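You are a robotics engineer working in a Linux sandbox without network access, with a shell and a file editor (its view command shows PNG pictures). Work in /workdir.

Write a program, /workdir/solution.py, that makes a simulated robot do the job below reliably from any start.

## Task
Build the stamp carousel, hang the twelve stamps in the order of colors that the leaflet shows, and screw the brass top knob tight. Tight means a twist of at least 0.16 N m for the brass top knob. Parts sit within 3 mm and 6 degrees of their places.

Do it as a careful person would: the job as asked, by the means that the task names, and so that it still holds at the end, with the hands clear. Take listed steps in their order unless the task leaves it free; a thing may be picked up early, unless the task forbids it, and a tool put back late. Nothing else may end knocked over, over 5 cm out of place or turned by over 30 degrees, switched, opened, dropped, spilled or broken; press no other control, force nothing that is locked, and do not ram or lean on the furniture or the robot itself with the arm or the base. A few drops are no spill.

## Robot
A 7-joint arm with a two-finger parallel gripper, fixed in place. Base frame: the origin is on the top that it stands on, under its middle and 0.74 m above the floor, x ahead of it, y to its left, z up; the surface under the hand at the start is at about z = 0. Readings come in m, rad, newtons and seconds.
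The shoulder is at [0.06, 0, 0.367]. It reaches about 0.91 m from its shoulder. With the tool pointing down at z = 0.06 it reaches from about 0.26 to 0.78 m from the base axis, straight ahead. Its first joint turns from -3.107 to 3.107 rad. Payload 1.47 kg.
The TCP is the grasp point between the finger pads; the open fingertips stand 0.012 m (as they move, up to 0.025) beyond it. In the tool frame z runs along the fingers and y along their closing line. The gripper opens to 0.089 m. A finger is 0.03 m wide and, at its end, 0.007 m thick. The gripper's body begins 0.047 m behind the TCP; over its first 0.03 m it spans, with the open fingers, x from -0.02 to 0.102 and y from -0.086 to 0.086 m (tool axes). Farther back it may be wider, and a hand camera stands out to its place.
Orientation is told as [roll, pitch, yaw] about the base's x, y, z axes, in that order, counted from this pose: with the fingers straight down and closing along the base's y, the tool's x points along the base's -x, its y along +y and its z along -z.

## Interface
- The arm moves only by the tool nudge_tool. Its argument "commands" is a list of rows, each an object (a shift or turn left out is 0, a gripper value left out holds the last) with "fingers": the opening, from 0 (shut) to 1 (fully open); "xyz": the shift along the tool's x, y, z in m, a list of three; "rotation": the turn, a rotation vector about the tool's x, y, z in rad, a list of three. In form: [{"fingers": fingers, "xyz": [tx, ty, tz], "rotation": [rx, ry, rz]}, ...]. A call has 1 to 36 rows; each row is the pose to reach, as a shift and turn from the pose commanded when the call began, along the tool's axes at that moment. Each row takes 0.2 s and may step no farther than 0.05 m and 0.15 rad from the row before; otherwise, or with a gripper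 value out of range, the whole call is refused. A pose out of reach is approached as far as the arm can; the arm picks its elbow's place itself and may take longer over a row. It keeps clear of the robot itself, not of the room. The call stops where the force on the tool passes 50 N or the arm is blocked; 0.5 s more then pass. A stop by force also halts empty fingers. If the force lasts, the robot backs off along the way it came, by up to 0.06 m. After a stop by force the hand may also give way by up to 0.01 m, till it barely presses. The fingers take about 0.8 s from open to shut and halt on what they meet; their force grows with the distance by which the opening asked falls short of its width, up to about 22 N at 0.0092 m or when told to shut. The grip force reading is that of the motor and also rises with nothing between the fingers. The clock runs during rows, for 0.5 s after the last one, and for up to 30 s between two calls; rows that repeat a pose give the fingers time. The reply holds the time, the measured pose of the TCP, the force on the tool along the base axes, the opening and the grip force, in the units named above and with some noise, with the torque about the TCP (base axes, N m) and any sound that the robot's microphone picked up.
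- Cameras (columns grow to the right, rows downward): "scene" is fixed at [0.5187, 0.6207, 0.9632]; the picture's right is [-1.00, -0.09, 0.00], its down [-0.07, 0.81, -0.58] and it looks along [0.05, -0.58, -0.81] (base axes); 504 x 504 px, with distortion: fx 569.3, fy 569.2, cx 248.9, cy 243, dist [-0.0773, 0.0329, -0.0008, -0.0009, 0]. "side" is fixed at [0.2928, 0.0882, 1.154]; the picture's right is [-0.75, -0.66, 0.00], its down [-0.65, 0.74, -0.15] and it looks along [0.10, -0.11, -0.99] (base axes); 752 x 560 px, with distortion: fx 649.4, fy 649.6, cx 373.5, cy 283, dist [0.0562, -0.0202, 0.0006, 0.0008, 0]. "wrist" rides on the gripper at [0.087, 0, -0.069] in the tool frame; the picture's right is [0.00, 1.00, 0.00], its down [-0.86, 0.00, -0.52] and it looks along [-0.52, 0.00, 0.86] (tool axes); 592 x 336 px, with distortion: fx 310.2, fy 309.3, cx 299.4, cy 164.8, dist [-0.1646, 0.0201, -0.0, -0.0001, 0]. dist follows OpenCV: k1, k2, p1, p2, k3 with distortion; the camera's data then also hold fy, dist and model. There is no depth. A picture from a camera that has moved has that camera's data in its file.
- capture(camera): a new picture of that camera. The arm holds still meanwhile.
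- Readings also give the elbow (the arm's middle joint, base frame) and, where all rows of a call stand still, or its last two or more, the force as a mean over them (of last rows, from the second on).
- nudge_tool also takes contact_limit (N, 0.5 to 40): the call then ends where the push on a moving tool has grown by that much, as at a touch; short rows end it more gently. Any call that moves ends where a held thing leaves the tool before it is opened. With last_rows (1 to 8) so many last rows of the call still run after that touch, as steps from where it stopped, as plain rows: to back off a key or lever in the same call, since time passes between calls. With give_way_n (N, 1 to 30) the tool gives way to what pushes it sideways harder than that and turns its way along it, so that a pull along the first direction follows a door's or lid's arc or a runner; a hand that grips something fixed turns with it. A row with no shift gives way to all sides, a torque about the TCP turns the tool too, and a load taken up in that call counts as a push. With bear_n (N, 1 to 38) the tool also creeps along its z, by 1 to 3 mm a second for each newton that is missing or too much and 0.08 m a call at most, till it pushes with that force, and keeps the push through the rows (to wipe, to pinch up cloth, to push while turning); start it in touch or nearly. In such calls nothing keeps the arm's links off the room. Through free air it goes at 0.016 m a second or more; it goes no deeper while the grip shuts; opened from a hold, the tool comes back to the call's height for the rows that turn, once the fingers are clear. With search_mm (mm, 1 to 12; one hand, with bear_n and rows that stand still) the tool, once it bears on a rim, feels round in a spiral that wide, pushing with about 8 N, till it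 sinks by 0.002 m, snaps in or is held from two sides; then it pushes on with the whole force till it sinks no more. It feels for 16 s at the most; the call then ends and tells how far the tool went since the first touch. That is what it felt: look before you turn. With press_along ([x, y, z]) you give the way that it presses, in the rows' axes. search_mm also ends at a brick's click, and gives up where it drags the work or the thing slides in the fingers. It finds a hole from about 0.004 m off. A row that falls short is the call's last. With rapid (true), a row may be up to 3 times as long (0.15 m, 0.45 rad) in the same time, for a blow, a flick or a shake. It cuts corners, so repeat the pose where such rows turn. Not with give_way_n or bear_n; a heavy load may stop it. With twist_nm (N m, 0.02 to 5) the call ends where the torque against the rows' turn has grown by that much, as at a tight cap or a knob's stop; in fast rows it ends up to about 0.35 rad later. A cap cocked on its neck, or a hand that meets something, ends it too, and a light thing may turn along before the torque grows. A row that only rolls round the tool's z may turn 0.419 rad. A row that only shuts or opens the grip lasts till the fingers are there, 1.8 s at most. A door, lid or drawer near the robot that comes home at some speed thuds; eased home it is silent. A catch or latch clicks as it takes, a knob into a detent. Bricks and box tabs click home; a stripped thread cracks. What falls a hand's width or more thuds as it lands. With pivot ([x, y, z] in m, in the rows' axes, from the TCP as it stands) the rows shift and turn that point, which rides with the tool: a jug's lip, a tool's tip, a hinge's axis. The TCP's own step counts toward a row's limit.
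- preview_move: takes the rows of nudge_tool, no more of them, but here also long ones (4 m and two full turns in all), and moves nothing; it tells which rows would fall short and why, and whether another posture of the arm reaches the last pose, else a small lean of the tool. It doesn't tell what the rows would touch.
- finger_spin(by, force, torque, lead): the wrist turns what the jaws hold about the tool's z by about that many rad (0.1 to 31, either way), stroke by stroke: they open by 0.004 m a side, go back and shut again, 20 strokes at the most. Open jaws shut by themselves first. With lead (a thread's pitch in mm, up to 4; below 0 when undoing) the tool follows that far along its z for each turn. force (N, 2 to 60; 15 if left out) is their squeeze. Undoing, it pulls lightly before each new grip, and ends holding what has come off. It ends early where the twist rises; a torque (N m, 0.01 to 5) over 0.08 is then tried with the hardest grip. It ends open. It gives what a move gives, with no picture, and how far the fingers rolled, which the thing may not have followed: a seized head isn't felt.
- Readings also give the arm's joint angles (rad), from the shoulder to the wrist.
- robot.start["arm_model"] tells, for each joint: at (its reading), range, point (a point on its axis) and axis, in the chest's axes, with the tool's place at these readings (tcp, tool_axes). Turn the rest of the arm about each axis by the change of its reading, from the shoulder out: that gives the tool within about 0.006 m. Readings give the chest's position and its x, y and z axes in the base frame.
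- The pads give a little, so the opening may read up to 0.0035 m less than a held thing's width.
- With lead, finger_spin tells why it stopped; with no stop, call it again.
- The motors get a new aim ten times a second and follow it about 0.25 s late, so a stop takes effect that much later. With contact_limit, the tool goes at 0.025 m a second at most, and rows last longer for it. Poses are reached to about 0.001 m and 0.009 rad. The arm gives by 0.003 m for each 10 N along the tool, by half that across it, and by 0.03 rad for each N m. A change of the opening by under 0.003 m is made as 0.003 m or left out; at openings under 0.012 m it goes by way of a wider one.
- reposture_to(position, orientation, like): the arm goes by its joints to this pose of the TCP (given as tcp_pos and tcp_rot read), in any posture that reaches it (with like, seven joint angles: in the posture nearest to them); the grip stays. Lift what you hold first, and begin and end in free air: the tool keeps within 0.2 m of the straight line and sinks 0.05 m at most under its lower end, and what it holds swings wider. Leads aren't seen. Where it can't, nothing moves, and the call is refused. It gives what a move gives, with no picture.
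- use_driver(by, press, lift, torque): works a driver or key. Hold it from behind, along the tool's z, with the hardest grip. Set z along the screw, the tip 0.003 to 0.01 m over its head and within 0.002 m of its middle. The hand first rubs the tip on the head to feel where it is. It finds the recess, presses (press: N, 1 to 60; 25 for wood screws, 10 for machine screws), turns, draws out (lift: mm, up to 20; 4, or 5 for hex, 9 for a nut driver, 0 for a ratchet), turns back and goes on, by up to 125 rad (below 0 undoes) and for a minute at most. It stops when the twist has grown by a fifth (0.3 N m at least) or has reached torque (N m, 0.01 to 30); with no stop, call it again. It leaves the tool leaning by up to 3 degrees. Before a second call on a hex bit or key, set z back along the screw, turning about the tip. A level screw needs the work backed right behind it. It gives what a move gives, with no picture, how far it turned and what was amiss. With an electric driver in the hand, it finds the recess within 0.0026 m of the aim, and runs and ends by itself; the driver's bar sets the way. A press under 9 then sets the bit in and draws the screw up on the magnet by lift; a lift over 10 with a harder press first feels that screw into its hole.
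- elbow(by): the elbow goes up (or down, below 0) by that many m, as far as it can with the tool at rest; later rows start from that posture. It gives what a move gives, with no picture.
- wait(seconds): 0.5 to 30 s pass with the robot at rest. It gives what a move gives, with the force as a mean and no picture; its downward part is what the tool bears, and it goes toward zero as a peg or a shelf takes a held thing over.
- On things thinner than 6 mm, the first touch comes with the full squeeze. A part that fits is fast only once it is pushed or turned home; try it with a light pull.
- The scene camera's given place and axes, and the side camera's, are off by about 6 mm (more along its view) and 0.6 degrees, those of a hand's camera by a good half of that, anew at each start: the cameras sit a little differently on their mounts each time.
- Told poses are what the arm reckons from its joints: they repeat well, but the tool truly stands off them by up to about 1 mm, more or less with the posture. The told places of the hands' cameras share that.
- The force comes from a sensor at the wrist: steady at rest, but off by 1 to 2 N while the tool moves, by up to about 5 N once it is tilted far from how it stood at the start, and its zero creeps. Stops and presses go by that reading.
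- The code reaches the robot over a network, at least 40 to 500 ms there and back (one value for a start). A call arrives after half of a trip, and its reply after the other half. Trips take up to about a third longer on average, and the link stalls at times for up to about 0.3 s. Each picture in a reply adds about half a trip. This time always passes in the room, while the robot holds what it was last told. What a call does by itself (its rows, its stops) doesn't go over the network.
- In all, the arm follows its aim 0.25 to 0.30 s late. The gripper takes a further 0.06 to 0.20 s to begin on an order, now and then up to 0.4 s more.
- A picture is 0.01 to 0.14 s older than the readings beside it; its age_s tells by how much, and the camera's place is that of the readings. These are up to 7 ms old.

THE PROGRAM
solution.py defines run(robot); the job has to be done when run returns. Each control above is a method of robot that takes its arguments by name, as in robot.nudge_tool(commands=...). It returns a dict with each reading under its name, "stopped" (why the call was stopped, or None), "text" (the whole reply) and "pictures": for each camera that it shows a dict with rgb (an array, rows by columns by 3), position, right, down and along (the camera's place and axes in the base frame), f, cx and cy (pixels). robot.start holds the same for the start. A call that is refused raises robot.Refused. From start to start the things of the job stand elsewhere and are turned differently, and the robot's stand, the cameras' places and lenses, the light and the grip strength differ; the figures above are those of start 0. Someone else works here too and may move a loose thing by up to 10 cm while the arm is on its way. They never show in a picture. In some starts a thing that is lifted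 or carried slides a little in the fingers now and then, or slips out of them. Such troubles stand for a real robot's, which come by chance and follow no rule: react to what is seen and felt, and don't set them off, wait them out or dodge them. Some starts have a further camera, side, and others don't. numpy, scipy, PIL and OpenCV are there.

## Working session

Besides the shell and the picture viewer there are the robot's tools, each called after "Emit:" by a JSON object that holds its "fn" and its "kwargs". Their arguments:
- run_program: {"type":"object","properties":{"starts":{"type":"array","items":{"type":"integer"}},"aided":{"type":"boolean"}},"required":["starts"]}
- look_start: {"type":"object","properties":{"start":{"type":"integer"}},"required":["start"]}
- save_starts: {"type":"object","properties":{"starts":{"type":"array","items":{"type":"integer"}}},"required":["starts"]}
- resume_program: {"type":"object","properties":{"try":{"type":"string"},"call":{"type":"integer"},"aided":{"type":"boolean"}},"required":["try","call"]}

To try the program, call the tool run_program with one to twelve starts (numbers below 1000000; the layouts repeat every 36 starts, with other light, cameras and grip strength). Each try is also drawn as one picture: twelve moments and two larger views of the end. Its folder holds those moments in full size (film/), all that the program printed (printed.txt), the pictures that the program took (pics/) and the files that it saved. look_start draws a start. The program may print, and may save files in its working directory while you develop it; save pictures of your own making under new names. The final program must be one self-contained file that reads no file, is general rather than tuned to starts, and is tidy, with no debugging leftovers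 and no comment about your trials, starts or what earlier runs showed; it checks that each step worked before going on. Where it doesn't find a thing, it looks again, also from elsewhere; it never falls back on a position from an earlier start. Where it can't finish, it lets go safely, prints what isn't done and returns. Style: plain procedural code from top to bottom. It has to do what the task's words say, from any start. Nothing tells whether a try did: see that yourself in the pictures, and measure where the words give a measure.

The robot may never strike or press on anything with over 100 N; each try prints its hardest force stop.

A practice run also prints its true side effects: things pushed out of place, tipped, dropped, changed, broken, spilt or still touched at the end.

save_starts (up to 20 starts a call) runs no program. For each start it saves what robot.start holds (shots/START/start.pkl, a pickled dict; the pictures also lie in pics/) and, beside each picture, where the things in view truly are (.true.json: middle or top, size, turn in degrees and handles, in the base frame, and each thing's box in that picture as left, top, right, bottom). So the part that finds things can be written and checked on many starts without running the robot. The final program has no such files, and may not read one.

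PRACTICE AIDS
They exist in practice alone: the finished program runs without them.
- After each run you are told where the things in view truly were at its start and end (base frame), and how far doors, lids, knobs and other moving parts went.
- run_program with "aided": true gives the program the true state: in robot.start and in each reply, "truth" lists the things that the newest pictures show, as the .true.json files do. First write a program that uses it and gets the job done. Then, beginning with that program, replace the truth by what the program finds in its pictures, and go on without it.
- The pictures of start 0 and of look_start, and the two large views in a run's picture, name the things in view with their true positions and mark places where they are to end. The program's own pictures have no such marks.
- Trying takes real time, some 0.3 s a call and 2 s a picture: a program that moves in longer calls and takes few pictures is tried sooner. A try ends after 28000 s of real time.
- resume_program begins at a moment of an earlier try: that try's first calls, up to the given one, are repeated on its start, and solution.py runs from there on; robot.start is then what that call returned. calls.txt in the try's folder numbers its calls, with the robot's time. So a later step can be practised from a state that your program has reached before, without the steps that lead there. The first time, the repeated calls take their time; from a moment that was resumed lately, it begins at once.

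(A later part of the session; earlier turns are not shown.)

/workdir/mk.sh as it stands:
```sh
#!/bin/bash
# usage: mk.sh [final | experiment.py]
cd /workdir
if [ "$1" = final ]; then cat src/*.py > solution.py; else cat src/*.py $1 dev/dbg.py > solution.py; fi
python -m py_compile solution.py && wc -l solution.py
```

```bash
cd /workdir && cat src/h_handling.py
```

```text
# ---------------------------------------------------------------- picking up and putting down

# The tool frame turned so that its x-y plane is the plane of the finger pads.
PAD_FRAME = turn([np.pi / 2, 0, 0])
SEATS = {'large rack': 0.072, 'small rack': 0.142, 'short sleeve': 0.162, 'dish': 0.188, 'knob': 0.2235}


def lean_of(held):
    """The lean of the hand at which a held part is upright."""
    return np.arctan2(-held['R'][0, 2], -held['R'][2, 2])


def carrying_pose(held, place, yaw):
    """The tool pose at which a held part stands upright at a place."""
    R = posture(yaw, lean_of(held))
    return place - R @ held['p'], R


def in_tool(thing, p, R):
    """A part as the fingers hold it when they shut at a tool pose: they centre it between them."""
    own_p, own_R = R.T @ (thing['p'] - p), R.T @ thing['R']
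    square_up = np.cross(own_R[:, 2], own_R[:, 2] * (1, 0, 1))
    return dict(thing, p=own_p * (1, 0, 1), R=turn(square_up) @ own_R)


def grasp_pose(thing, yaw, lean):
    """The tool pose at which the fingers take a part as deeply as they may."""
    width, _, lowest, _ = GRIPS[thing['kind']]
    R = posture(yaw, lean)
    if is_upright(thing):
        across = 0.0 if thing['kind'] == 'long sleeve' else 0.013 * lean
        grip = thing['p'] + lowest * thing['R'][:, 2]
    else:
        across = np.clip(0.015 * lean, -0.012, 0.012)
        grip = thing['p'] + (0.045 if thing['kind'] == 'stamp' else 0.55 * HEIGHTS[thing['kind']]) * thing['R'][:, 2]
        grip[2] = max(grip[2] - width / 2, 0) + 0.002
    return grip + (0.015 - abs(across)) * abs(np.sin(lean)) * UP - R @ (across, 0, fingertip(width)), R


def suits(held):
    """Whether a part can go to its place as it is held."""
    lean = lean_of(held)
    if abs(lean) > 0.85:
        return False
    p, R = carrying_pose(held, held.get('seat', 0) * UP, 0)
    width, _, lowest, _ = GRIPS[held['kind']]
    fingertips = hand_corners(p, R, hand_blocks(width)[:2])[:, 2].min() - held.get('seat', 0)
    if held['kind'] == 'stamp':
        return 0.03 < lean < 0.5 and HEAD_UNDERSIDE + 0.0005 < fingertips < 0.048
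    return fingertips > min(lowest, 0.004) - 0.002 and room(p, R, width, SURFACES['stand']) > 0.004


def plan_grasp(thing, refused):
    """The best way to take a part, but for those near the refused ones: best is one that suits its place."""
    _, opening, _, best_lean = GRIPS[thing['kind']]
    if is_upright(thing):
        yaws = azimuth(thing['p']) - np.arange(0.3, 5.6, 0.15)
        leans = best_lean + np.arange(-0.65, 0.66, 0.05)
    else:
        yaws = np.arctan2(thing['R'][1, 2], thing['R'][0, 2]) + np.array([0, np.pi])[:, None] + np.array([-0.15, 0, 0.15])
        leans = np.arange(-0.95, 0.9, 0.1)
    plans = []
    for lean in leans[np.abs(leans) < 0.96]:
        for k, yaw in enumerate(np.ravel(yaws)):
            p, R = grasp_pose(thing, yaw, lean)
            if k == 0 or not is_upright(thing):
                held = in_tool(thing, p, R)
                unfit = 2 * abs(lean_of(held) - best_lean) + 6 * (not suits(held)) + 6 * (abs(lean_of(held)) > 1.02)
            if all(abs(wrap(yaw - other['yaw'])) + abs(lean - other['lean']) > 0.2 for other in refused):
                plans.append({'cost': unfit + 0.3 * abs(wrap(yaw - azimuth(p) + 1.6)), 'yaw': yaw, 'lean': lean, 'opening': opening,
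                              'poses': [(p - back * R[:, 2], R) for back in (0, 0.035, 0.075)]})
    plan = best_plan(plans, obstacles(but=[thing]))
    if plan is None:
        raise Trouble(f"there is no room to take the {thing['name']}")
    return plan


def is_itself(view, found, thing):
    """Whether a part found at a thing's place is that thing."""
    if not is_seen(found):
        return False
    colour = head_colour([view], found) if thing['kind'] == 'stamp' else None
    return colour is None or colour_gaps([colour], [thing['colour']])[0, 0] < 0.45


def grip(robot, thing, p, R):
    """Shuts the fingers on a part at a tool pose; tells whether they hold it."""
    width, opening, _, _ = GRIPS[thing['kind']]
    line(robot, p, R, step=0.005, contact_limit=4)
    if np.linalg.norm(state['p'] - p) < 0.004 and abs(set_fingers(robot, 0) - width) < 0.004:
        thing.update(in_tool(thing, state['p'], state['R']), where='hand')
        return True
    set_fingers(robot, opening)
    line(robot, state['p'] - 0.06 * R[:, 2])
    return False


def pick(robot, thing):
    """Picks a part up from the table, wherever it is by now."""
    refused = []
    for _ in range(6):
        if thing['where'] == 'lost':
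            hunt(robot, thing)
        plan = plan_grasp(thing, refused)
        travel(robot, *plan['poses'][-1], plan['opening'])
        view = look(robot)
        found = settle([view], thing, in_sight(), 0.012)
        if not is_itself(view, found, thing):
            thing['where'] = 'lost'
            continue
        thing.update(p=found['p'], R=found['R'])
        if grip(robot, thing, *grasp_pose(thing, plan['yaw'], plan['lean'])):
            state['vacated'].append(in_world(thing))
            lift(robot)
            return
        refused.append(plan)
    raise Trouble(f"the {thing['name']} can't be picked up")


def lift(robot):
    """Lifts what is held off the table; next to the robot's own plate, the hand draws back as it rises."""
    p, R = state['p'], state['R']
    if min(room(p + rise * UP, R, state['reply']['gripper_width'], ROBOT_PLATE, holding()) for rise in (0.02, 0.04, 0.07)) < 0.01:
        line(robot, p + 0.004 * UP - 0.02 * R[:, 2], step=0.004, contact_limit=12)
        line(robot, state['p'] + 0.02 * UP + 0.025 * heading(np.arctan2(-R[1, 2], -R[0, 2])), step=0.008, contact_limit=12)
    follow(robot, straight((state['p'], R), (state['p'] + 0.014 * UP, R), 0.007)
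           + straight((state['p'] + 0.014 * UP, R), (state['p'] + 0.065 * UP, R), 0.02))


def release(robot, where):
    """Opens the fingers and draws them back along their length."""
    held = holding()
    held.update(in_world(held), where=where)
    set_fingers(robot, GRIPS[held['kind']][0] + 0.011)
    follow(robot, straight((state['p'], state['R']), (state['p'] - 0.02 * state['R'][:, 2], state['R']), 0.008)
           + straight((state['p'] - 0.02 * state['R'][:, 2], state['R']), (state['p'] - 0.06 * state['R'][:, 2], state['R']), 0.02))


def see_in_hand(view):
    """Notes how the held part sits in the fingers, in case it has slid."""
    held = holding()
    pads = dict(view, tool_p=np.zeros(3), tool_R=PAD_FRAME)
    guess = dict(held, p=PAD_FRAME @ held['p'], R=PAD_FRAME @ held['R'])
    best = dict(guess)
    fit([pads], [best], np.array([0.001, 0.001, 0, 0, 0, 0.02]))
    for trial in candidates([pads], guess, 0.014, 0.002, 3, np.arange(-0.6, 0.61, 0.06)):
        fit([pads], [trial], FLAT_TURNING)
        if trial['match'] > best['match'] + 0.08:
            best = trial
    state['in hand'] = best['match'], PAD_FRAME.T @ (middle_of(best) - middle_of(guess)), wrap(yaw_of(best) - yaw_of(guess))
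    if best['match'] > 0.4:
        held.update(p=PAD_FRAME.T @ best['p'], R=PAD_FRAME.T @ best['R'])


def put_down(robot):
    """Stands the held part on a free spot."""
    held = holding()
    spots = [thing['p'] for thing in state['vacated'] if thing['kind'] != 'long sleeve' and RADII[thing['kind']] >= RADII[held['kind']]]
    spots += [state['stand']['p'] + (0.16 + RADII[held['kind']]) * heading(yaw_of(state['leaflet']) - np.pi / 2 + aside) for aside in (-0.3, 0, 0.3)]
    points = obstacles()
    plans = []
    for spot in spots:
        gap = np.linalg.norm((points - spot)[:, :2], axis=1).min() - RADII[held['kind']]
        for roll in np.arange(0.4, 5.6, 0.3) if gap > 0.02 else ():
            p, R = carrying_pose(held, spot, azimuth(spot) - roll)
            plans.append({'cost': 0.1 / min(gap, 0.1) + 3 * abs(radius_of(spot) - 0.45) + 0.3 * abs(roll - 1.6),
                          'opening': GRIPS[held['kind']][1], 'poses': [(p, R), (p + 0.03 * UP, R), (p - 0.06 * R[:, 2], R)]})
    plan = best_plan(plans, points)
    if plan is None:
        raise Trouble(f"there is no room to put the {held['name']} down")
    p, R = plan['poses'][0]
    travel(robot, p + 0.03 * UP, R)
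    line(robot, p - 0.012 * UP, R, step=0.004, contact_limit=2.5)
    release(robot, 'table')
    held.update(p=np.array([*held['p'][:2], np.clip(held['p'][2], 0, TRAY_FLOOR)]), R=turn(UP * yaw_of(held)))


def fetch(robot, thing):
    """Gets a part into the fingers in a way that suits its place, putting it down for a new grip if need be."""
    for _ in range(4):
        if thing['where'] != 'hand':
            pick(robot, thing)
        if suits(thing):
            return
        put_down(robot)
    raise Trouble(f"the {thing['name']} can't be gripped as its place needs")


# ---------------------------------------------------------------- threading parts onto the rod

def on_rod(held, height, yaw):
    return carrying_pose(held, state['stand']['p'] * (1, 1, 0) + height * UP, yaw)


def held_height():
    return in_world(holding())['p'][2]


def threading_yaw(held):
    plans = []
    for roll in np.arange(0.4, 5.6, 0.2):
        yaw = azimuth(state['stand']['p']) - roll
        p, R = on_rod(held, held['seat'], yaw)
        plans.append({'cost': 0.5 * abs(roll - 1.4), 'yaw': yaw, 'opening': GRIPS[held['kind']][0] + 0.011,
                      'poses': [(p, R), (p - 0.06 * R[:, 2], R), on_rod(held, ROD_TOP + 0.03, yaw)]})
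    plan = best_plan(plans, obstacles(but=things_at('stand') + [state['stand']]))
    if plan is None:
        raise Trouble(f"there is no room to put the {held['name']} on the rod")
    return plan['yaw']


def steer(robot, p, R):
    """Goes to a pose, more closely than one move does."""
    for _ in range(3):
        line(robot, p, R, step=0.01)
        if np.linalg.norm((state['p'] - p)[:2]) < 0.0007:
            return


def lower_to(robot, height):
    """Lowers the held part along the rod till it rests or is at the height, easing it sideways where it binds."""
    for _ in range(4):
        if line(robot, state['p'] - (held_height() - height) * UP, step=0.005, contact_limit=4) or held_height() < height + 0.007:
            return
        before = held_height()
        note(robot.nudge_tool(commands=[{}], bear_n=6, search_mm=4, press_along=[float(v) for v in -state['R'][2]]))
        check_grip()
        if held_height() > before - 0.002 or held_height() < height + 0.007:
            return


def thread(robot, thing):
    """Slides a part down the rod to its seat, and keeps hold of it."""
    fetch(robot, thing)
    yaw = threading_yaw(thing)
    travel(robot, *on_rod(thing, ROD_TOP + 0.03, yaw))
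    view = look(robot)
    see_in_hand(view)
    if not suits(thing):
        raise Trouble(f"the {thing['name']} has slid in the fingers")
    rod = settle([view], state['stand'], carousel(), 0.003)
    state['rod seen'] = rod['match'], rod['p'] - state['stand']['p']
    if rod['match'] < 0.35 or abs((rod['p'] - state['stand']['p']) @ state['R'][:, 1]) > 0.002:
        measure_rod(robot)
        yaw = threading_yaw(thing)
        travel(robot, *on_rod(thing, ROD_TOP + 0.03, yaw))
    steer(robot, *on_rod(thing, ROD_TOP + 0.005, yaw))
    lower_to(robot, thing['seat'] - 0.004)
    aside = np.linalg.norm((in_world(thing)['p'] - state['stand']['p'])[:2])
    if abs(held_height() - thing['seat']) > 0.0035 or aside > 0.007:
        line(robot, state['p'] + (ROD_TOP + 0.03 - held_height()) * UP, step=0.005, contact_limit=15)
        measure_rod(robot)
        raise Trouble(f"the {thing['name']} didn't go down to its seat")


def mount(robot, thing):
    """Puts a part on the rod and lets go of it."""
    thread(robot, thing)
    release(robot, 'stand')
    thing['R'] = turn(UP * yaw_of(thing))
    arrange()


# ---------------------------------------------------------------- hanging the stamps

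def hanging_pose(held, rack, angle, out=0.0, up=0.0):
    """The tool pose at which a held stamp is at its place in a slot at an angle, or so far outside and above it."""
    return carrying_pose(held, hanging_place(rack, angle) + out * heading(angle) + up * UP, angle + np.pi)


def hanging_side(rack, angles, sweep):
    """The best of the angles round the rod for the hand to work at and then swing clockwise by the sweep; None if none will do."""
    stamp = make_thing('stamp', np.zeros(3))
    held = in_tool(stamp, *grasp_pose(stamp, 0, GRIPS['stamp'][3]))
    plans = [{'cost': abs(wrap(angle + np.pi - azimuth(rack['p']) + 0.9)), 'angle': angle, 'opening': 0.035,
              'poses': [hanging_pose(held, rack, angle, 0.037)] + [hanging_pose(held, rack, angle - swing) for swing in np.linspace(0, sweep, 3)]}
             for angle in angles]
    plan = best_plan(plans, obstacles(but=things_at('stand', 'rack') + [state['stand']]))
    return None if plan is None else plan['angle']


def see_rack(robot, rack, angle):
    """Looks down on a rack from one side, notes how it is turned, and gives the picture."""
    for attempt in range(3):
        travel(robot, rack['p'] + (0.085 + 0.02 * attempt) * heading(angle) + (0.17 + 0.03 * attempt) * UP, posture(angle + np.pi, 0.2))
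        view = look(robot)
        found = settle([view], rack, [thing for thing in carousel() if thing['where'] != 'rack'], 0.006)
        rack['R'] = found['R']
        arrange()
        found = dict(rack, p=found['p'])
        fit([view], [found], FLAT_TURNING, [thing for thing in carousel() + [state['stand']] if thing is not rack])
        state['rack seen'] = found['match'], found['p'] - rack['p'], yaw_of(found)
        if found['match'] > 0.45 and np.linalg.norm(found['p'] - rack['p']) < 0.003:
            rack['R'] = found['R']
            arrange()
            return view
        measure_rod(robot)
    raise Trouble(f"the {rack['name']} can't be made out on the rod")


def head_in(view, stamp):
    """A hung stamp's head as a view shows it."""
    return settle([view], dict(stamp, kind='head'), [thing for thing in carousel() if thing is not stamp and thing is not stamp['rack']], 0.005)


def seat_stamp(robot, start, end):
    """Turns the rack by the held stamp, whose neck is in a slot, from one angle to another, and lets the stamp down."""
    held = holding()
    rack, swing = held['rack'], wrap(end - start)
    if abs(swing) > 0.02:
        follow(robot, spaced(lambda s: hanging_pose(held, rack, start + s * swing, 0, 0.008), 0.005), contact_limit=8)
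    line(robot, *hanging_pose(held, rack, end, 0, -0.003), step=0.003, contact_limit=2.5)
    rack['R'] = turn(UP * (end - held['slot'] * pitch_of(rack['kind'])))
    release(robot, 'rack')
    arrange()


def hang(robot, stamp, side, end):
    """Hangs a stamp in its slot, which has to be near the given side, and leaves that slot at the end angle."""
    rack = stamp['rack']
    fetch(robot, stamp)
    see_in_hand(see_rack(robot, rack, side))
    if not suits(stamp):
        raise Trouble(f"the {stamp['name']} has slid in the fingers")
    angle = slot_angle(stamp)
    outside = hanging_pose(stamp, rack, angle, 0.037, 0.01)
    follow(robot, straight((state['p'], state['R']), (outside[0] + 0.08 * UP, outside[1]), 0.03) + straight((outside[0] + 0.08 * UP, outside[1]), outside, 0.02))
    inside = hanging_pose(stamp, rack, angle, 0, 0.01)
    line(robot, *inside, step=0.004, contact_limit=3)
    if np.linalg.norm(state['p'] - inside[0]) > 0.003:
        line(robot, *outside, step=0.005)
        raise Trouble(f"the {stamp['name']} didn't go into its slot")
    seat_stamp(robot, angle, end)
    head = head_in(see_rack(robot, rack, (side + end) / 2), stamp)
    state['head seen'] = head['match'], turn(-UP * end) @ (head['p'] - stamp['p'])
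    if not is_seen(head):
        stamp['where'] = 'lost'
        raise Trouble(f"the {stamp['name']} didn't stay in its slot")


def fill_rack(robot, rack):
    """Hangs a rack's stamps one after the other from the same side, turning the rack on by a slot each time."""
    count, pitch = RACKS[rack['kind']][0], pitch_of(rack['kind'])
    side = hanging_side(rack, np.arange(0, 2 * np.pi, 0.1), pitch)
    if side is None:
        raise Trouble(f"there is no room to hang stamps on the {rack['name']}")
    see_rack(robot, rack, side)
    last, final = count - 1, side
    if rack['kind'] == 'small rack':
        above = yaw_of(part('large rack')) + np.arange(count) * pitch
        last = int(np.argmin(np.abs(wrap(above - side + pitch / 2))))
        final = side + wrap(above[last] - side)
    order = [(last + 1 + k) % count for k in range(count)]
    first = hanging_side(rack, yaw_of(rack) + np.arange(count) * pitch, 0)
    rack['R'] = turn(UP * (first - order[0] * pitch))
    for slot in order:
        stamp = next(thing for thing in state['things'] if thing.get('rack') is rack and thing['slot'] == slot)
        persist(hang, robot, stamp, side + wrap(slot_angle(stamp) - side), final if slot == last else side - pitch)


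# ---------------------------------------------------------------- the knob

def screw_on(robot, knob):
    """Sets the knob on the rod and turns it down till it is tight."""
    thread(robot, knob)
    axis = in_world(knob)['p']
    knob.update(in_world(knob), where='stand')
    yaw = np.arctan2(state['R'][1, 1], state['R'][0, 1]) - np.pi / 2
    upright = grasp_pose(make_thing('knob', axis), yaw, 0)
    if np.linalg.norm((state['p'] - axis)[:2]) > 0.001 or state['R'][2, 2] > -0.9995:
        set_fingers(robot, 0.042)
        steer(robot, *upright)
    for _ in range(6):
        reply = note(robot.finger_spin(by=31, force=15, torque=0.24, lead=1.25))
        if reply['stopped']:
            break
    line(robot, state['p'] + 0.08 * UP)
    arrange()
    if 'torque' not in str(reply['stopped']):
        raise Trouble("the knob didn't come tight")
```

```bash
cd /workdir && ./mk.sh && cat dev/v.py dev/show.py tools.py
```

```text
1532 solution.py
import sys,pickle,glob; sys.path.insert(0,'/workdir')
import tools as TL
for f in sorted(glob.glob('/workdir/src/*.py')): exec(compile(open(f).read(),f,'exec'))
np.set_printoptions(precision=4,suppress=True,linewidth=200)
R0=np.diag([-1.,1,-1])
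def loadv(f):
    p=pickle.load(open(f,'rb'))
    if p['rgb'].ndim<3: p['rgb']=cv2.imdecode(p['rgb'],1)
    return p
def mount_of(s):
    d=TL.load(s); o,A=told_camera(d['pictures']['wrist']); R=Rotation.from_euler('xyz',d['tcp_rot']).as_matrix()@R0
    return dict(p=R.T@(o-d['tcp_pos']),R=R.T@A,slack=10)
def view_of(pic,told,mount,w=None):
    if isinstance(pic,str): pic=loadv(pic)
    v=hand_view(pic,told,mount,pic.get('w',0.0888) if w is None else w); v['pic']=pic; return v
def views_of(run,ids,mount=None):
    d=glob.glob('/workdir/runs/%s*'%run)[0]; out=[]
    for i in ids:
        p=loadv(f'{d}/v{i:03d}.pkl'); out.append(view_of(p,p['told'],mount or p['mount']))
    return out
def overlay(view,things,k=3,others=(),box=None,gain=1.0):
    im=cv2.resize(np.clip(view['rgb']*gain,0,255).astype(np.uint8),None,fx=k,fy=k,interpolation=cv2.INTER_CUBIC)
    e=cv2.morphologyEx(cv2.resize(view['free'].astype(np.uint8),None,fx=k,fy=k,interpolation=cv2.INTER_NEAREST),cv2.MORPH_GRADIENT,np.ones((2,2),np.uint8))>0
    im[e]=(0,255,255)
    allp=[]
    for t in things:
        pts,n=outline(view,t,others); px=project(view,pts); ok=is_free(view,px); px=px[ok]; allp.append(px)
        for u in px: cv2.circle(im,tuple(np.round((u+.5)*k-.5).astype(int)),0 if k<3 else 1,(0,255,0),-1)
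    if box=='auto':
        a=np.vstack(allp); 
        if len(a)==0: return im[:10,:10]
        lo=np.maximum(a.min(0)-12,0); hi=a.max(0)+12; box=(*lo.astype(int),*hi.astype(int))
    if box is not None: im=im[box[1]*k:box[3]*k,box[0]*k:box[2]*k]
    return im
XY=np.array([.02,.02,0,0,0,0]); XYA=np.array([.02,.02,0,0,0,.2]); MF=np.array([.003,.003,.004,.006,.006,.006])
KIND={'carousel stand':'stand','large stamp rack':'large rack','small stamp rack':'small rack'}
def truth_of(views):
    out=[]
    for v in views:
        for t in v['pic'].get('truth') or []:
            if not any(o['name']==t['name'] and np.allclose(o['centre'],t['centre'],atol=3e-3) for o in out): out.append(t)
    return out
def nearest_true(T,p):
    d=[np.linalg.norm((np.array(t['centre'])-p)[:2]) for t in T]; k=int(np.argmin(d)); return T[k]['name'],d[k]
SET=[0,1,2,4,5,8,11,12,13,18,20,34]
def survey_set(s,run='011'):
    p=pickle.load(open(f'runs/{run}_start{s}/v001.pkl','rb')); m=dict(p['mount'])
    vs=[view_of(f'runs/{run}_start{s}/v{i:03d}.pkl',p['told'],m) for i in range(1,12)]
    return vs,truth_of(vs),m
def true_things(T):
    out=[]
    for t in T:
        k=KIND.get(t['name'],'stamp' if t['name'].endswith('stamp') else t['name']); c=t['centre']
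        out.append(dict(make_thing(k,[c[0],c[1],0 if k=='stand' else .004]),name=t['name']))
    return out
import sys; sys.path.insert(0,'/workdir')
from tools import *
run=glob.glob('runs/%s'%sys.argv[1])[0]; ims=[]
ids=[]
for a in sys.argv[2].split(','):
    ids+= list(range(int(a.split('-')[0]),int(a.split('-')[1])+1)) if '-' in a else [int(a)]
k=float(sys.argv[4]) if len(sys.argv)>4 else 1
for i in ids:
    p=pickle.load(open(f'{run}/v{i:03d}.pkl','rb')); p['rgb']=p['rgb'] if p['rgb'].ndim==3 else cv2.imdecode(p['rgb'],1); im=cv2.resize(p['rgb'],None,fx=k,fy=k,interpolation=cv2.INTER_AREA if k<1 else cv2.INTER_CUBIC); cv2.putText(im,f"{i} {p['tag']}",(5,15),0,.5,(0,255,0)); ims.append(im)
save('a.png',grid(ims,int(sys.argv[3]) if len(sys.argv)>3 else 3))
import pickle, json, glob, numpy as np, cv2
def load(s): return pickle.load(open(f'shots/{s}/start.pkl','rb'))
def truth(s):
    out=[]
    for f in glob.glob(f'shots/{s}/pics/*.true.json'):
        for t in json.load(open(f))['things']:
            if not any(o['name']==t['name'] and np.allclose(o['centre'],t['centre'],atol=2e-3) for o in out): out.append(t)
    return out
def save(name,rgb): cv2.imwrite('view/'+name, np.ascontiguousarray(rgb[...,::-1]))
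def grid(ims,n):
    h=max(i.shape[0] for i in ims); w=max(i.shape[1] for i in ims)
    rows=(len(ims)+n-1)//n
    g=np.zeros((rows*h,n*w,3),np.uint8)
    for k,i in enumerate(ims): g[k//n*h:k//n*h+i.shape[0],k%n*w:k%n*w+i.shape[1]]=i
    return g
def K(p): return np.array([[p['f'],0,p['cx']],[0,p.get('fy',p['f']),p['cy']],[0,0,1.]])
def Rc(p):
    R=np.array([p['right'],p['down'],p['along']],float); u,_,v=np.linalg.svd(R); return u@v
def ray(p,uv):
    n=cv2.undistortPointsIter(np.array(uv,float).reshape(-1,1,2),K(p),np.array(p['dist'],float),None,None,(3,50,1e-9)).reshape(-1,2)
    d=np.c_[n,np.ones(len(n))]@Rc(p); return d/np.linalg.norm(d,axis=1)[:,None]
def proj(p,X):
    c=(np.array(X,float).reshape(-1,3)-p['position'])@Rc(p).T
    return cv2.projectPoints(c,np.zeros(3),np.zeros(3),K(p),np.array(p['dist'],float))[0].reshape(-1,2)
def onz(p,uv,z):
    d=ray(p,uv); o=np.array(p['position']); return o+d*((z-o[2])/d[:,2])[:,None]
def tri(obs):
    A=np.zeros((3,3));b=np.zeros(3)
    for p,uv in obs:
        d=ray(p,uv)[0];M=np.eye(3)-np.outer(d,d);A+=M;b+=M@np.array(p['position'])
    return np.linalg.solve(A,b)
def loadpic(base):
    p=json.load(open(base+'.json')); p={k:(np.array(v) if isinstance(v,list) else v) for k,v in p.items()}
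    p['rgb']=cv2.imread(base+'.png')[...,::-1].copy(); return p
def zoom(rgb,box,k): 
    x0,y0,x1,y1=box; return cv2.resize(rgb[y0:y1,x0:x1],None,fx=k,fy=k,interpolation=cv2.INTER_CUBIC)
def rotz(a): c,s=np.cos(a),np.sin(a); return np.array([[c,-s,0],[s,c,0],[0,0,1.]])
def trayframe(T):
    g={t['name']:np.array(t['centre']) for t in T}
    o=(g['brown stamp']+g['purple stamp'])/2; o[2]=0
    ex=(g['pink stamp']-g['blue stamp'])+(g['red stamp']-g['green stamp']); a=np.arctan2(ex[1],ex[0])
    return o,a
def warp(p,o,ex,ey,w,h):
    u,v=np.meshgrid(np.arange(w),np.arange(h))
    X=o+u.reshape(-1,1)*ex+v.reshape(-1,1)*ey
    uv=proj(p,X).reshape(h,w,2).astype(np.float32)
    return cv2.remap(p['rgb'],uv[...,0],uv[...,1],cv2.INTER_CUBIC)
def top(p,c,z,half,res):
    n=int(2*half/res)
    return warp(p,np.array([c[0]+half,c[1]+half,z]),np.array([0,-res,0]),np.array([-res,0,0]),n,n)
def ticks(im,res,step=0.01):
    im=im.copy();n=im.shape[0];m=im.shape[1]
    for k in np.arange(-30,31):
        x=int(round(m/2+k*step/res)); y=int(round(n/2+k*step/res))
        col=(255,0,0) if k==0 else (0,255,0)
        if 0<=x<m: im[::6,x]=col
        if 0<=y<n: im[y,::6]=col
    return im
def side(p,c,z0,z1,half,res):
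    d=np.array([c[0],c[1],0])-np.array([*p['position'][:2],0]);d/=np.linalg.norm(d)
    e=np.array([d[1],-d[0],0])
    return warp(p,np.array([c[0],c[1],z1])-e*half,e*res,np.array([0,0,-res]),int(2*half/res),int((z1-z0)/res))
```

Emit:
{"fn": "run_program", "kwargs": {"starts": [0,1,2,13], "aided": true}}

```text
start 0: the program ran to its end; ended at 71 s after 38 calls; force stops 0; side effects: none; picture: runs/012_start0/film.png
truly, at the start (base frame, m): carousel stand middle [0.441, -0.002, 0.115], turned -99.0 degrees; long sleeve middle [0.229, -0.086, 0.029], turned -136.0 degrees; large stamp rack middle [0.756, 0.172, 0.014], turned -149.0 degrees; red stamp middle [0.22, -0.268, 0.032], turned -136.0 degrees; orange stamp middle [0.308, -0.269, 0.032], turned -136.0 degrees; yellow stamp middle [0.266, -0.137, 0.032], turned -136.0 degrees; green stamp middle [0.354, -0.138, 0.032], turned -136.0 degrees; teal stamp middle [0.177, -0.223, 0.032], turned -136.0 degrees; blue stamp middle [0.397, -0.182, 0.032], turned -136.0 degrees; purple stamp middle [0.265, -0.224, 0.032], turned -136.0 degrees; pink stamp middle [0.264, -0.312, 0.032], turned -136.0 degrees; long sleeve middle [0.172, -0.142, 0.029], turned -136.0 degrees; small stamp rack middle [0.571, 0.204, 0.014], turned -149.0 degrees; black stamp middle [0.352, -0.226, 0.032], turned -136.0 degrees; white stamp middle [0.221, -0.18, 0.032], turned -136.0 degrees; brown stamp middle [0.309, -0.181, 0.032], turned -136.0 degrees
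truly, at the end (base frame, m): carousel stand middle [0.441, -0.002, 0.115], turned -99.0 degrees; long sleeve middle [0.229, -0.086, 0.029], turned -136.0 degrees; large stamp rack middle [0.756, 0.172, 0.014], turned -149.0 degrees; red stamp middle [0.22, -0.268, 0.032], turned -136.0 degrees; orange stamp middle [0.308, -0.269, 0.032], turned -136.0 degrees; yellow stamp middle [0.266, -0.137, 0.032], turned -136.0 degrees; green stamp middle [0.354, -0.138, 0.032], turned -136.0 degrees; teal stamp middle [0.177, -0.223, 0.032], turned -136.0 degrees; blue stamp middle [0.397, -0.182, 0.032], turned -136.0 degrees; purple stamp middle [0.265, -0.224, 0.032], turned -136.0 degrees; pink stamp middle [0.264, -0.312, 0.032], turned -136.0 degrees; long sleeve middle [0.172, -0.142, 0.029], turned -136.0 degrees; small stamp rack middle [0.571, 0.204, 0.014], turned -149.0 degrees; black stamp middle [0.352, -0.226, 0.032], turned -136.0 degrees; white stamp middle [0.221, -0.18, 0.032], turned -136.0 degrees; brown stamp middle [0.309, -0.181, 0.032], turned -136.0 degrees
t71 Not done: the arm can't get to where it has to be.

start 1: the program ran to its end; ended at 62 s after 30 calls; force stops 0; side effects: none; picture: runs/012_start1/film.png
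truly, at the start (base frame, m): carousel stand middle [0.446, -0.353, 0.115], turned -177.0 degrees; long sleeve middle [0.2, -0.234, 0.029], turned -180.0 degrees; large stamp rack middle [0.769, -0.363, 0.014], turned 175.0 degrees; red stamp middle [0.068, -0.359, 0.032], turned -180.0 degrees; orange stamp middle [0.13, -0.421, 0.032], turned -180.0 degrees; yellow stamp middle [0.191, -0.296, 0.032], turned -180.0 degrees; green stamp middle [0.254, -0.358, 0.032], turned -180.0 degrees; teal stamp middle [0.067, -0.297, 0.032], turned -180.0 degrees; blue stamp middle [0.254, -0.42, 0.032], turned -180.0 degrees; purple stamp middle [0.13, -0.359, 0.032], turned -180.0 degrees; pink stamp middle [0.068, -0.421, 0.032], turned -180.0 degrees; long sleeve middle [0.12, -0.235, 0.029], turned -180.0 degrees; small stamp rack middle [0.639, -0.228, 0.014], turned 175.0 degrees; black stamp middle [0.192, -0.42, 0.032], turned -180.0 degrees; white stamp middle [0.129, -0.297, 0.032], turned -180.0 degrees; brown stamp middle [0.192, -0.358, 0.032], turned -180.0 degrees
truly, at the end (base frame, m): carousel stand middle [0.446, -0.353, 0.115], turned -177.0 degrees; long sleeve middle [0.2, -0.234, 0.029], turned -180.0 degrees; large stamp rack middle [0.769, -0.363, 0.014], turned 175.0 degrees; red stamp middle [0.068, -0.359, 0.032], turned -180.0 degrees; orange stamp middle [0.13, -0.421, 0.032], turned -180.0 degrees; yellow stamp middle [0.191, -0.296, 0.032], turned -180.0 degrees; green stamp middle [0.254, -0.358, 0.032], turned -180.0 degrees; teal stamp middle [0.067, -0.297, 0.032], turned -180.0 degrees; blue stamp middle [0.254, -0.42, 0.032], turned -180.0 degrees; purple stamp middle [0.13, -0.359, 0.032], turned -180.0 degrees; pink stamp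 middle [0.068, -0.421, 0.032], turned -180.0 degrees; long sleeve middle [0.12, -0.235, 0.029], turned -180.0 degrees; small stamp rack middle [0.639, -0.228, 0.014], turned 175.0 degrees; black stamp middle [0.192, -0.42, 0.032], turned -180.0 degrees; white stamp middle [0.129, -0.297, 0.032], turned -180.0 degrees; brown stamp middle [0.192, -0.358, 0.032], turned -180.0 degrees
t62 Not done: the arm can't get to where it has to be.

start 2: the program ran to its end; ended at 1212 s after 639 calls; force stops 0; side effects: none; picture: runs/012_start2/film.png
truly, at the start (base frame, m): carousel stand middle [0.314, -0.335, 0.115], turned -174.0 degrees; long sleeve middle [0.1, -0.237, 0.029], turned -180.0 degrees; large stamp rack middle [0.675, -0.392, 0.014], turned -180.0 degrees; red stamp middle [-0.033, -0.361, 0.032], turned -180.0 degrees; orange stamp middle [0.029, -0.423, 0.032], turned -180.0 degrees; yellow stamp middle [0.091, -0.299, 0.032], turned -180.0 degrees; green stamp middle [0.153, -0.361, 0.032], turned -180.0 degrees; teal stamp middle [-0.033, -0.299, 0.032], turned -180.0 degrees; blue stamp middle [0.153, -0.423, 0.032], turned -180.0 degrees; purple stamp middle [0.029, -0.361, 0.032], turned -180.0 degrees; pink stamp middle [-0.033, -0.423, 0.032], turned -180.0 degrees; long sleeve middle [0.02, -0.237, 0.029], turned -180.0 degrees; small stamp rack middle [0.532, -0.27, 0.014], turned -180.0 degrees; black stamp middle [0.091, -0.423, 0.032], turned -180.0 degrees; white stamp middle [0.029, -0.299, 0.032], turned -180.0 degrees; brown stamp middle [0.091, -0.361, 0.032], turned -180.0 degrees
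truly, at the end (base frame, m): carousel stand middle [0.314, -0.335, 0.115], turned -174.0 degrees; long sleeve middle [0.315, -0.335, 0.047], turned 180.0 degrees; large stamp rack middle [0.675, -0.392, 0.014], turned -180.0 degrees; red stamp middle [-0.033, -0.361, 0.032], turned 180.0 degrees; orange stamp middle [0.029, -0.424, 0.032], turned 180.0 degrees; yellow stamp middle [0.092, -0.3, 0.032], turned 180.0 degrees; green stamp middle [0.153, -0.362, 0.032], turned 180.0 degrees; teal stamp middle [-0.032, -0.299, 0.032], turned 180.0 degrees; blue stamp middle [0.153, -0.424, 0.032], turned 180.0 degrees; purple stamp middle [0.029, -0.362, 0.032], turned 180.0 degrees; pink stamp middle [-0.033, -0.423, 0.032], turned 180.0 degrees; long sleeve middle [0.021, -0.237, 0.029], turned 180.0 degrees; small stamp rack middle [0.532, -0.27, 0.014], turned -180.0 degrees; black stamp middle [0.091, -0.424, 0.032], turned 180.0 degrees; white stamp middle [0.03, -0.3, 0.032], turned 180.0 degrees; brown stamp middle [0.091, -0.362, 0.032], turned 180.0 degrees
t132 Trouble: the long sleeve slipped out of the fingers.
t336 Trouble: the arm can't get to where it has to be.
t521 Trouble: the arm can't get to where it has to be.
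t754 Trouble: the arm can't get to where it has to be.
t986 Trouble: the long sleeve can't be found.
t1212 Trouble: the long sleeve can't be found.
t1212 Not done: the long sleeve can't be found.

start 13: the program ran to its end; ended at 25 s after 11 calls; force stops 0; side effects: none; picture: runs/012_start13/film.png
truly, at the start (base frame, m): carousel stand middle [0.544, 0.06, 0.115], turned -141.0 degrees; long sleeve middle [0.309, -0.026, 0.029], turned -135.0 degrees; large stamp rack middle [0.825, 0.262, 0.014], turned -133.0 degrees; red stamp middle [0.303, -0.208, 0.032], turned -135.0 degrees; orange stamp middle [0.39, -0.208, 0.032], turned -135.0 degrees; yellow stamp middle [0.346, -0.076, 0.032], turned -135.0 degrees; green stamp middle [0.434, -0.076, 0.032], turned -135.0 degrees; teal stamp middle [0.259, -0.164, 0.032], turned -135.0 degrees; blue stamp middle [0.478, -0.12, 0.032], turned -135.0 degrees; purple stamp middle [0.346, -0.164, 0.032], turned -135.0 degrees; pink stamp middle [0.346, -0.252, 0.032], turned -135.0 degrees; long sleeve middle [0.252, -0.083, 0.029], turned -135.0 degrees; small stamp rack middle [0.638, 0.24, 0.014], turned -133.0 degrees; black stamp middle [0.434, -0.164, 0.032], turned -135.0 degrees; white stamp middle [0.303, -0.12, 0.032], turned -135.0 degrees; brown stamp middle [0.39, -0.12, 0.032], turned -135.0 degrees
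truly, at the end (base frame, m): carousel stand middle [0.544, 0.06, 0.115], turned -141.0 degrees; long sleeve middle [0.309, -0.026, 0.029], turned -135.0 degrees; large stamp rack middle [0.825, 0.262, 0.014], turned -133.0 degrees; red stamp middle [0.303, -0.208, 0.032], turned -135.0 degrees; orange stamp middle [0.39, -0.208, 0.032], turned -135.0 degrees; yellow stamp middle [0.346, -0.076, 0.032], turned -135.0 degrees; green stamp middle [0.434, -0.076, 0.032], turned -135.0 degrees; teal stamp middle [0.259, -0.164, 0.032], turned -135.0 degrees; blue stamp middle [0.478, -0.12, 0.032], turned -135.0 degrees; purple stamp middle [0.346, -0.164, 0.032], turned -135.0 degrees; pink stamp middle [0.346, -0.252, 0.032], turned -135.0 degrees; long sleeve middle [0.252, -0.083, 0.029], turned -135.0 degrees; small stamp rack middle [0.638, 0.24, 0.014], turned -133.0 degrees; black stamp middle [0.434, -0.164, 0.032], turned -135.0 degrees; white stamp middle [0.303, -0.12, 0.032], turned -135.0 degrees; brown stamp middle [0.39, -0.12, 0.032], turned -135.0 degrees
t25 Not done: the arm was stopped on its way: stopped in row 11: the arm was blocked; the commanded pose is now the measured one.
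```

```bash
cd /workdir; cut -c1-260 runs/012_start0/log.txt; echo; cut -c1-260 runs/012_start13/log.txt
```

```text
> survey
>> look_round
   [1] nudge6 t2 [0.3259, 0.2119, 0.3794] [0.0, -0.0, 0.0] F [-0.1, 0.0, -0.3] w 0.0888 q [0.8, -0.5, -0.1, 2.3, -0.1, 1.3, -2.4]
   [2] nudge8 t4 [0.4465, -0.0004, 0.4004] [-0.0, -0.13, -0.79] F [0.0, -0.1, -0.1] w 0.0888 q [0.5, -0.4, -0.4, 2.2, -0.3, 1.2, -2.1]
   [3] picture v001 wrist
   [4] nudge13 t8 [0.4459, 0.0008, 0.3996] [0.01, -0.14, -2.36] F [-0.1, 0.0, 0.3] w 0.0888 q [0.3, -0.2, -0.2, 2.1, -0.1, 1.4, -0.7]
   [5] picture v002 wrist
   [6] nudge13 t11 [0.4458, -0.0002, 0.4] [0.0, -0.14, 2.36] F [0.1, -0.1, 0.1] w 0.0888 q [0.1, -0.2, -0.1, 2.1, 0.1, 1.4, 0.7]
   [7] picture v003 wrist
   [8] nudge13 t15 [0.446, -0.0005, 0.3996] [0.0, -0.14, 0.78] F [-0.1, -0.1, 0.0] w 0.0888 q [-0.1, -0.4, 0.0, 2.2, 0.1, 1.2, 2.2]
   [9] picture v004 wrist
   [10] picture v005 scene
   [11] nudge36 t24 [0.4383, 0.0004, 0.4007] [0.01, -0.19, -0.85] F [-0.2, -0.1, 0.0] w 0.0888 q [0.7, -0.5, -0.5, 2.3, -0.4, 1.3, -1.9]
   [12] nudge1 t24 [0.4386, 0.0004, 0.3998] [-0.0, -0.19, -0.78] F [-0.1, 0.0, 0.0] w 0.0888 q [0.7, -0.5, -0.5, 2.3, -0.4, 1.3, -2.0]
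   [13] picture v006 wrist
   [14] nudge13 t28 [0.438, -0.0003, 0.3998] [0.0, -0.18, -2.36] F [0.0, 0.0, -0.1] w 0.0888 q [0.5, -0.2, -0.4, 2.1, -0.2, 1.5, -0.6]
   [15] picture v007 wrist
   [16] nudge13 t31 [0.4374, 0.0, 0.4002] [0.0, -0.19, 2.35] F [0.0, -0.2, 0.2] w 0.0888 q [0.3, -0.2, -0.3, 2.0, 0.0, 1.5, 0.8]
   [17] picture v008 wrist
   [18] nudge13 t35 [0.438, -0.0, 0.3998] [-0.0, -0.19, 0.79] F [-0.2, 0.2, -0.1] w 0.0888 q [0.1, -0.5, -0.1, 2.3, 0.1, 1.2, 2.3]
   [19] picture v009 wrist
   [20] picture v010 scene
   [21] nudge36 t44 [0.4381, -0.0005, 0.4005] [0.02, -0.23, -0.85] F [-0.2, 0.0, 0.5] w 0.0888 q [1.0, -0.6, -0.7, 2.3, -0.6, 1.3, -1.8]
   [22] nudge1 t44 [0.4382, 0.0004, 0.4002] [-0.0, -0.24, -0.79] F [0.0, -0.1, 0.3] w 0.0888 q [1.0, -0.6, -0.7, 2.3, -0.6, 1.3, -1.8]
   [23] picture v011 wrist
   [24] nudge13 t48 [0.4382, 0.0001, 0.4006] [0.0, -0.23, -2.35] F [0.0, -0.1, 0.2] w 0.0888 q [0.8, -0.2, -0.6, 2.0, -0.3, 1.5, -0.6]
   [25] picture v012 wrist
   [26] nudge13 t51 [0.4376, -0.0, 0.3988] [0.0, -0.24, 2.35] F [-0.3, -0.4, 0.2] w 0.0888 q [0.5, -0.2, -0.6, 2.0, 0.0, 1.5, 0.8]
   [27] picture v013 wrist
   [28] nudge13 t55 [0.4373, 0.0001, 0.4003] [0.0, -0.25, 0.79] F [0.2, 0.0, 0.3] w 0.0888 q [0.2, -0.5, -0.3, 2.3, 0.1, 1.1, 2.3]
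   [29] picture v014 wrist
   [30] picture v015 scene
   [31] nudge36 t64 [0.0079, 0.3992, 0.3986] [0.18, 0.1, -0.74] F [0.1, -0.3, -0.4] w 0.0888 q [1.7, -0.4, 0.1, 2.3, -0.1, 1.1, -0.6]
   [32] nudge20 t68 [-0.1438, 0.3556, 0.4008] [0.22, -0.08, 0.31] F [0.2, 0.3, 0.1] w 0.0888 q [3.1, -0.5, -0.7, 2.2, -0.6, 1.2, -0.9] out of reach, approached as far as the arm can: row 9 (row 9: the arm would meet the robot's body; short by 0.018 m and 0.122
   [33] nudge1 t68 [-0.1432, 0.3552, 0.4106] [0.22, -0.08, 0.31] F [0.0, 0.1, 0.2] w 0.0888 q [3.1, -0.6, -0.7, 2.2, -0.6, 1.2, -0.9] out of reach, approached as far as the arm can: row 1 (row 1: the arm would meet the robot's body; short by 0.016 m and 0.0 ra
>>> restore_posture
   REFUSED reposture_to it found no way there; nothing moved
   [34] nudge14 t69 [-0.1433, 0.3552, 0.4105] [0.22, -0.08, 0.31] F [0.2, 0.0, 0.2] w 0.0888 q [3.1, -0.5, -0.7, 2.2, -0.6, 1.2, -0.9] out of reach, approached as far as the arm can: row 1 (row 1: the arm would meet the robot's body; short by 0.009 m and 0.07 
   [35] nudge1 t70 [-0.1433, 0.3552, 0.4105] [0.22, -0.08, 0.31] F [0.0, 0.1, 0.3] w 0.0888 q [3.1, -0.5, -0.7, 2.2, -0.6, 1.2, -0.9] out of reach, approached as far as the arm can: row 1 (row 1: the arm would meet the robot's body; short by 0.025 m and 0.0 ra
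>>> restore_posture
   REFUSED reposture_to it found no way there; nothing moved
   [36] nudge14 t71 [-0.1433, 0.3552, 0.4105] [0.22, -0.08, 0.31] F [0.1, 0.2, 0.2] w 0.0888 q [3.1, -0.5, -0.7, 2.2, -0.6, 1.2, -0.9] out of reach, approached as far as the arm can: row 1 (row 1: the arm would meet the robot's body; short by 0.009 m and 0.07 
PRINT Not done: the arm can't get to where it has to be.

> survey
>> look_round
   [1] nudge2 t1 [0.4275, 0.319, 0.3804] [0.0, -0.0, 0.0] F [0.3, 0.1, -0.3] w 0.0888 q [0.6, 0.0, 0.1, 1.9, -0.0, 1.3, -2.4]
   [2] nudge9 t5 [0.5505, 0.056, 0.3995] [-0.0, -0.14, -0.67] F [0.2, 0.1, 0.0] w 0.0888 q [0.3, -0.0, -0.1, 1.9, -0.1, 1.2, -2.3]
   [3] picture v001 wrist
   [4] nudge13 t9 [0.5495, 0.0565, 0.3994] [0.0, -0.14, -2.24] F [0.0, -0.1, -0.3] w 0.0888 q [0.3, 0.1, -0.1, 1.7, -0.1, 1.4, -0.7]
   [5] picture v002 wrist
   [6] nudge13 t14 [0.5504, 0.0558, 0.4001] [-0.0, -0.14, 2.47] F [-0.2, 0.0, -0.1] w 0.0888 q [0.3, 0.1, -0.2, 1.7, 0.1, 1.5, 0.7]
   [7] picture v003 wrist
   [8] nudge13 t18 [0.5497, 0.0559, 0.4005] [0.0, -0.14, 0.9] F [0.2, 0.0, 0.1] w 0.0888 q [0.3, -0.0, -0.2, 1.9, 0.1, 1.2, 2.3]
   [9] picture v004 wrist
   [10] picture v005 scene
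   [11] nudge31 t25 [0.4395, -0.2652, 0.4002] [-0.11, 0.0, 1.4] F [0.2, 0.0, 0.1] w 0.0888 q [-0.9, -0.1, 0.2, 2.0, 0.1, 1.2, 1.1] the wrist leant on something, up to 34 N stops so far: 1 stopped in row 11: the arm was blocked; the commanded pose is now the me
PRINT Not done: the arm was stopped on its way: stopped in row 11: the arm was blocked; the commanded pose is now the measured one.
```

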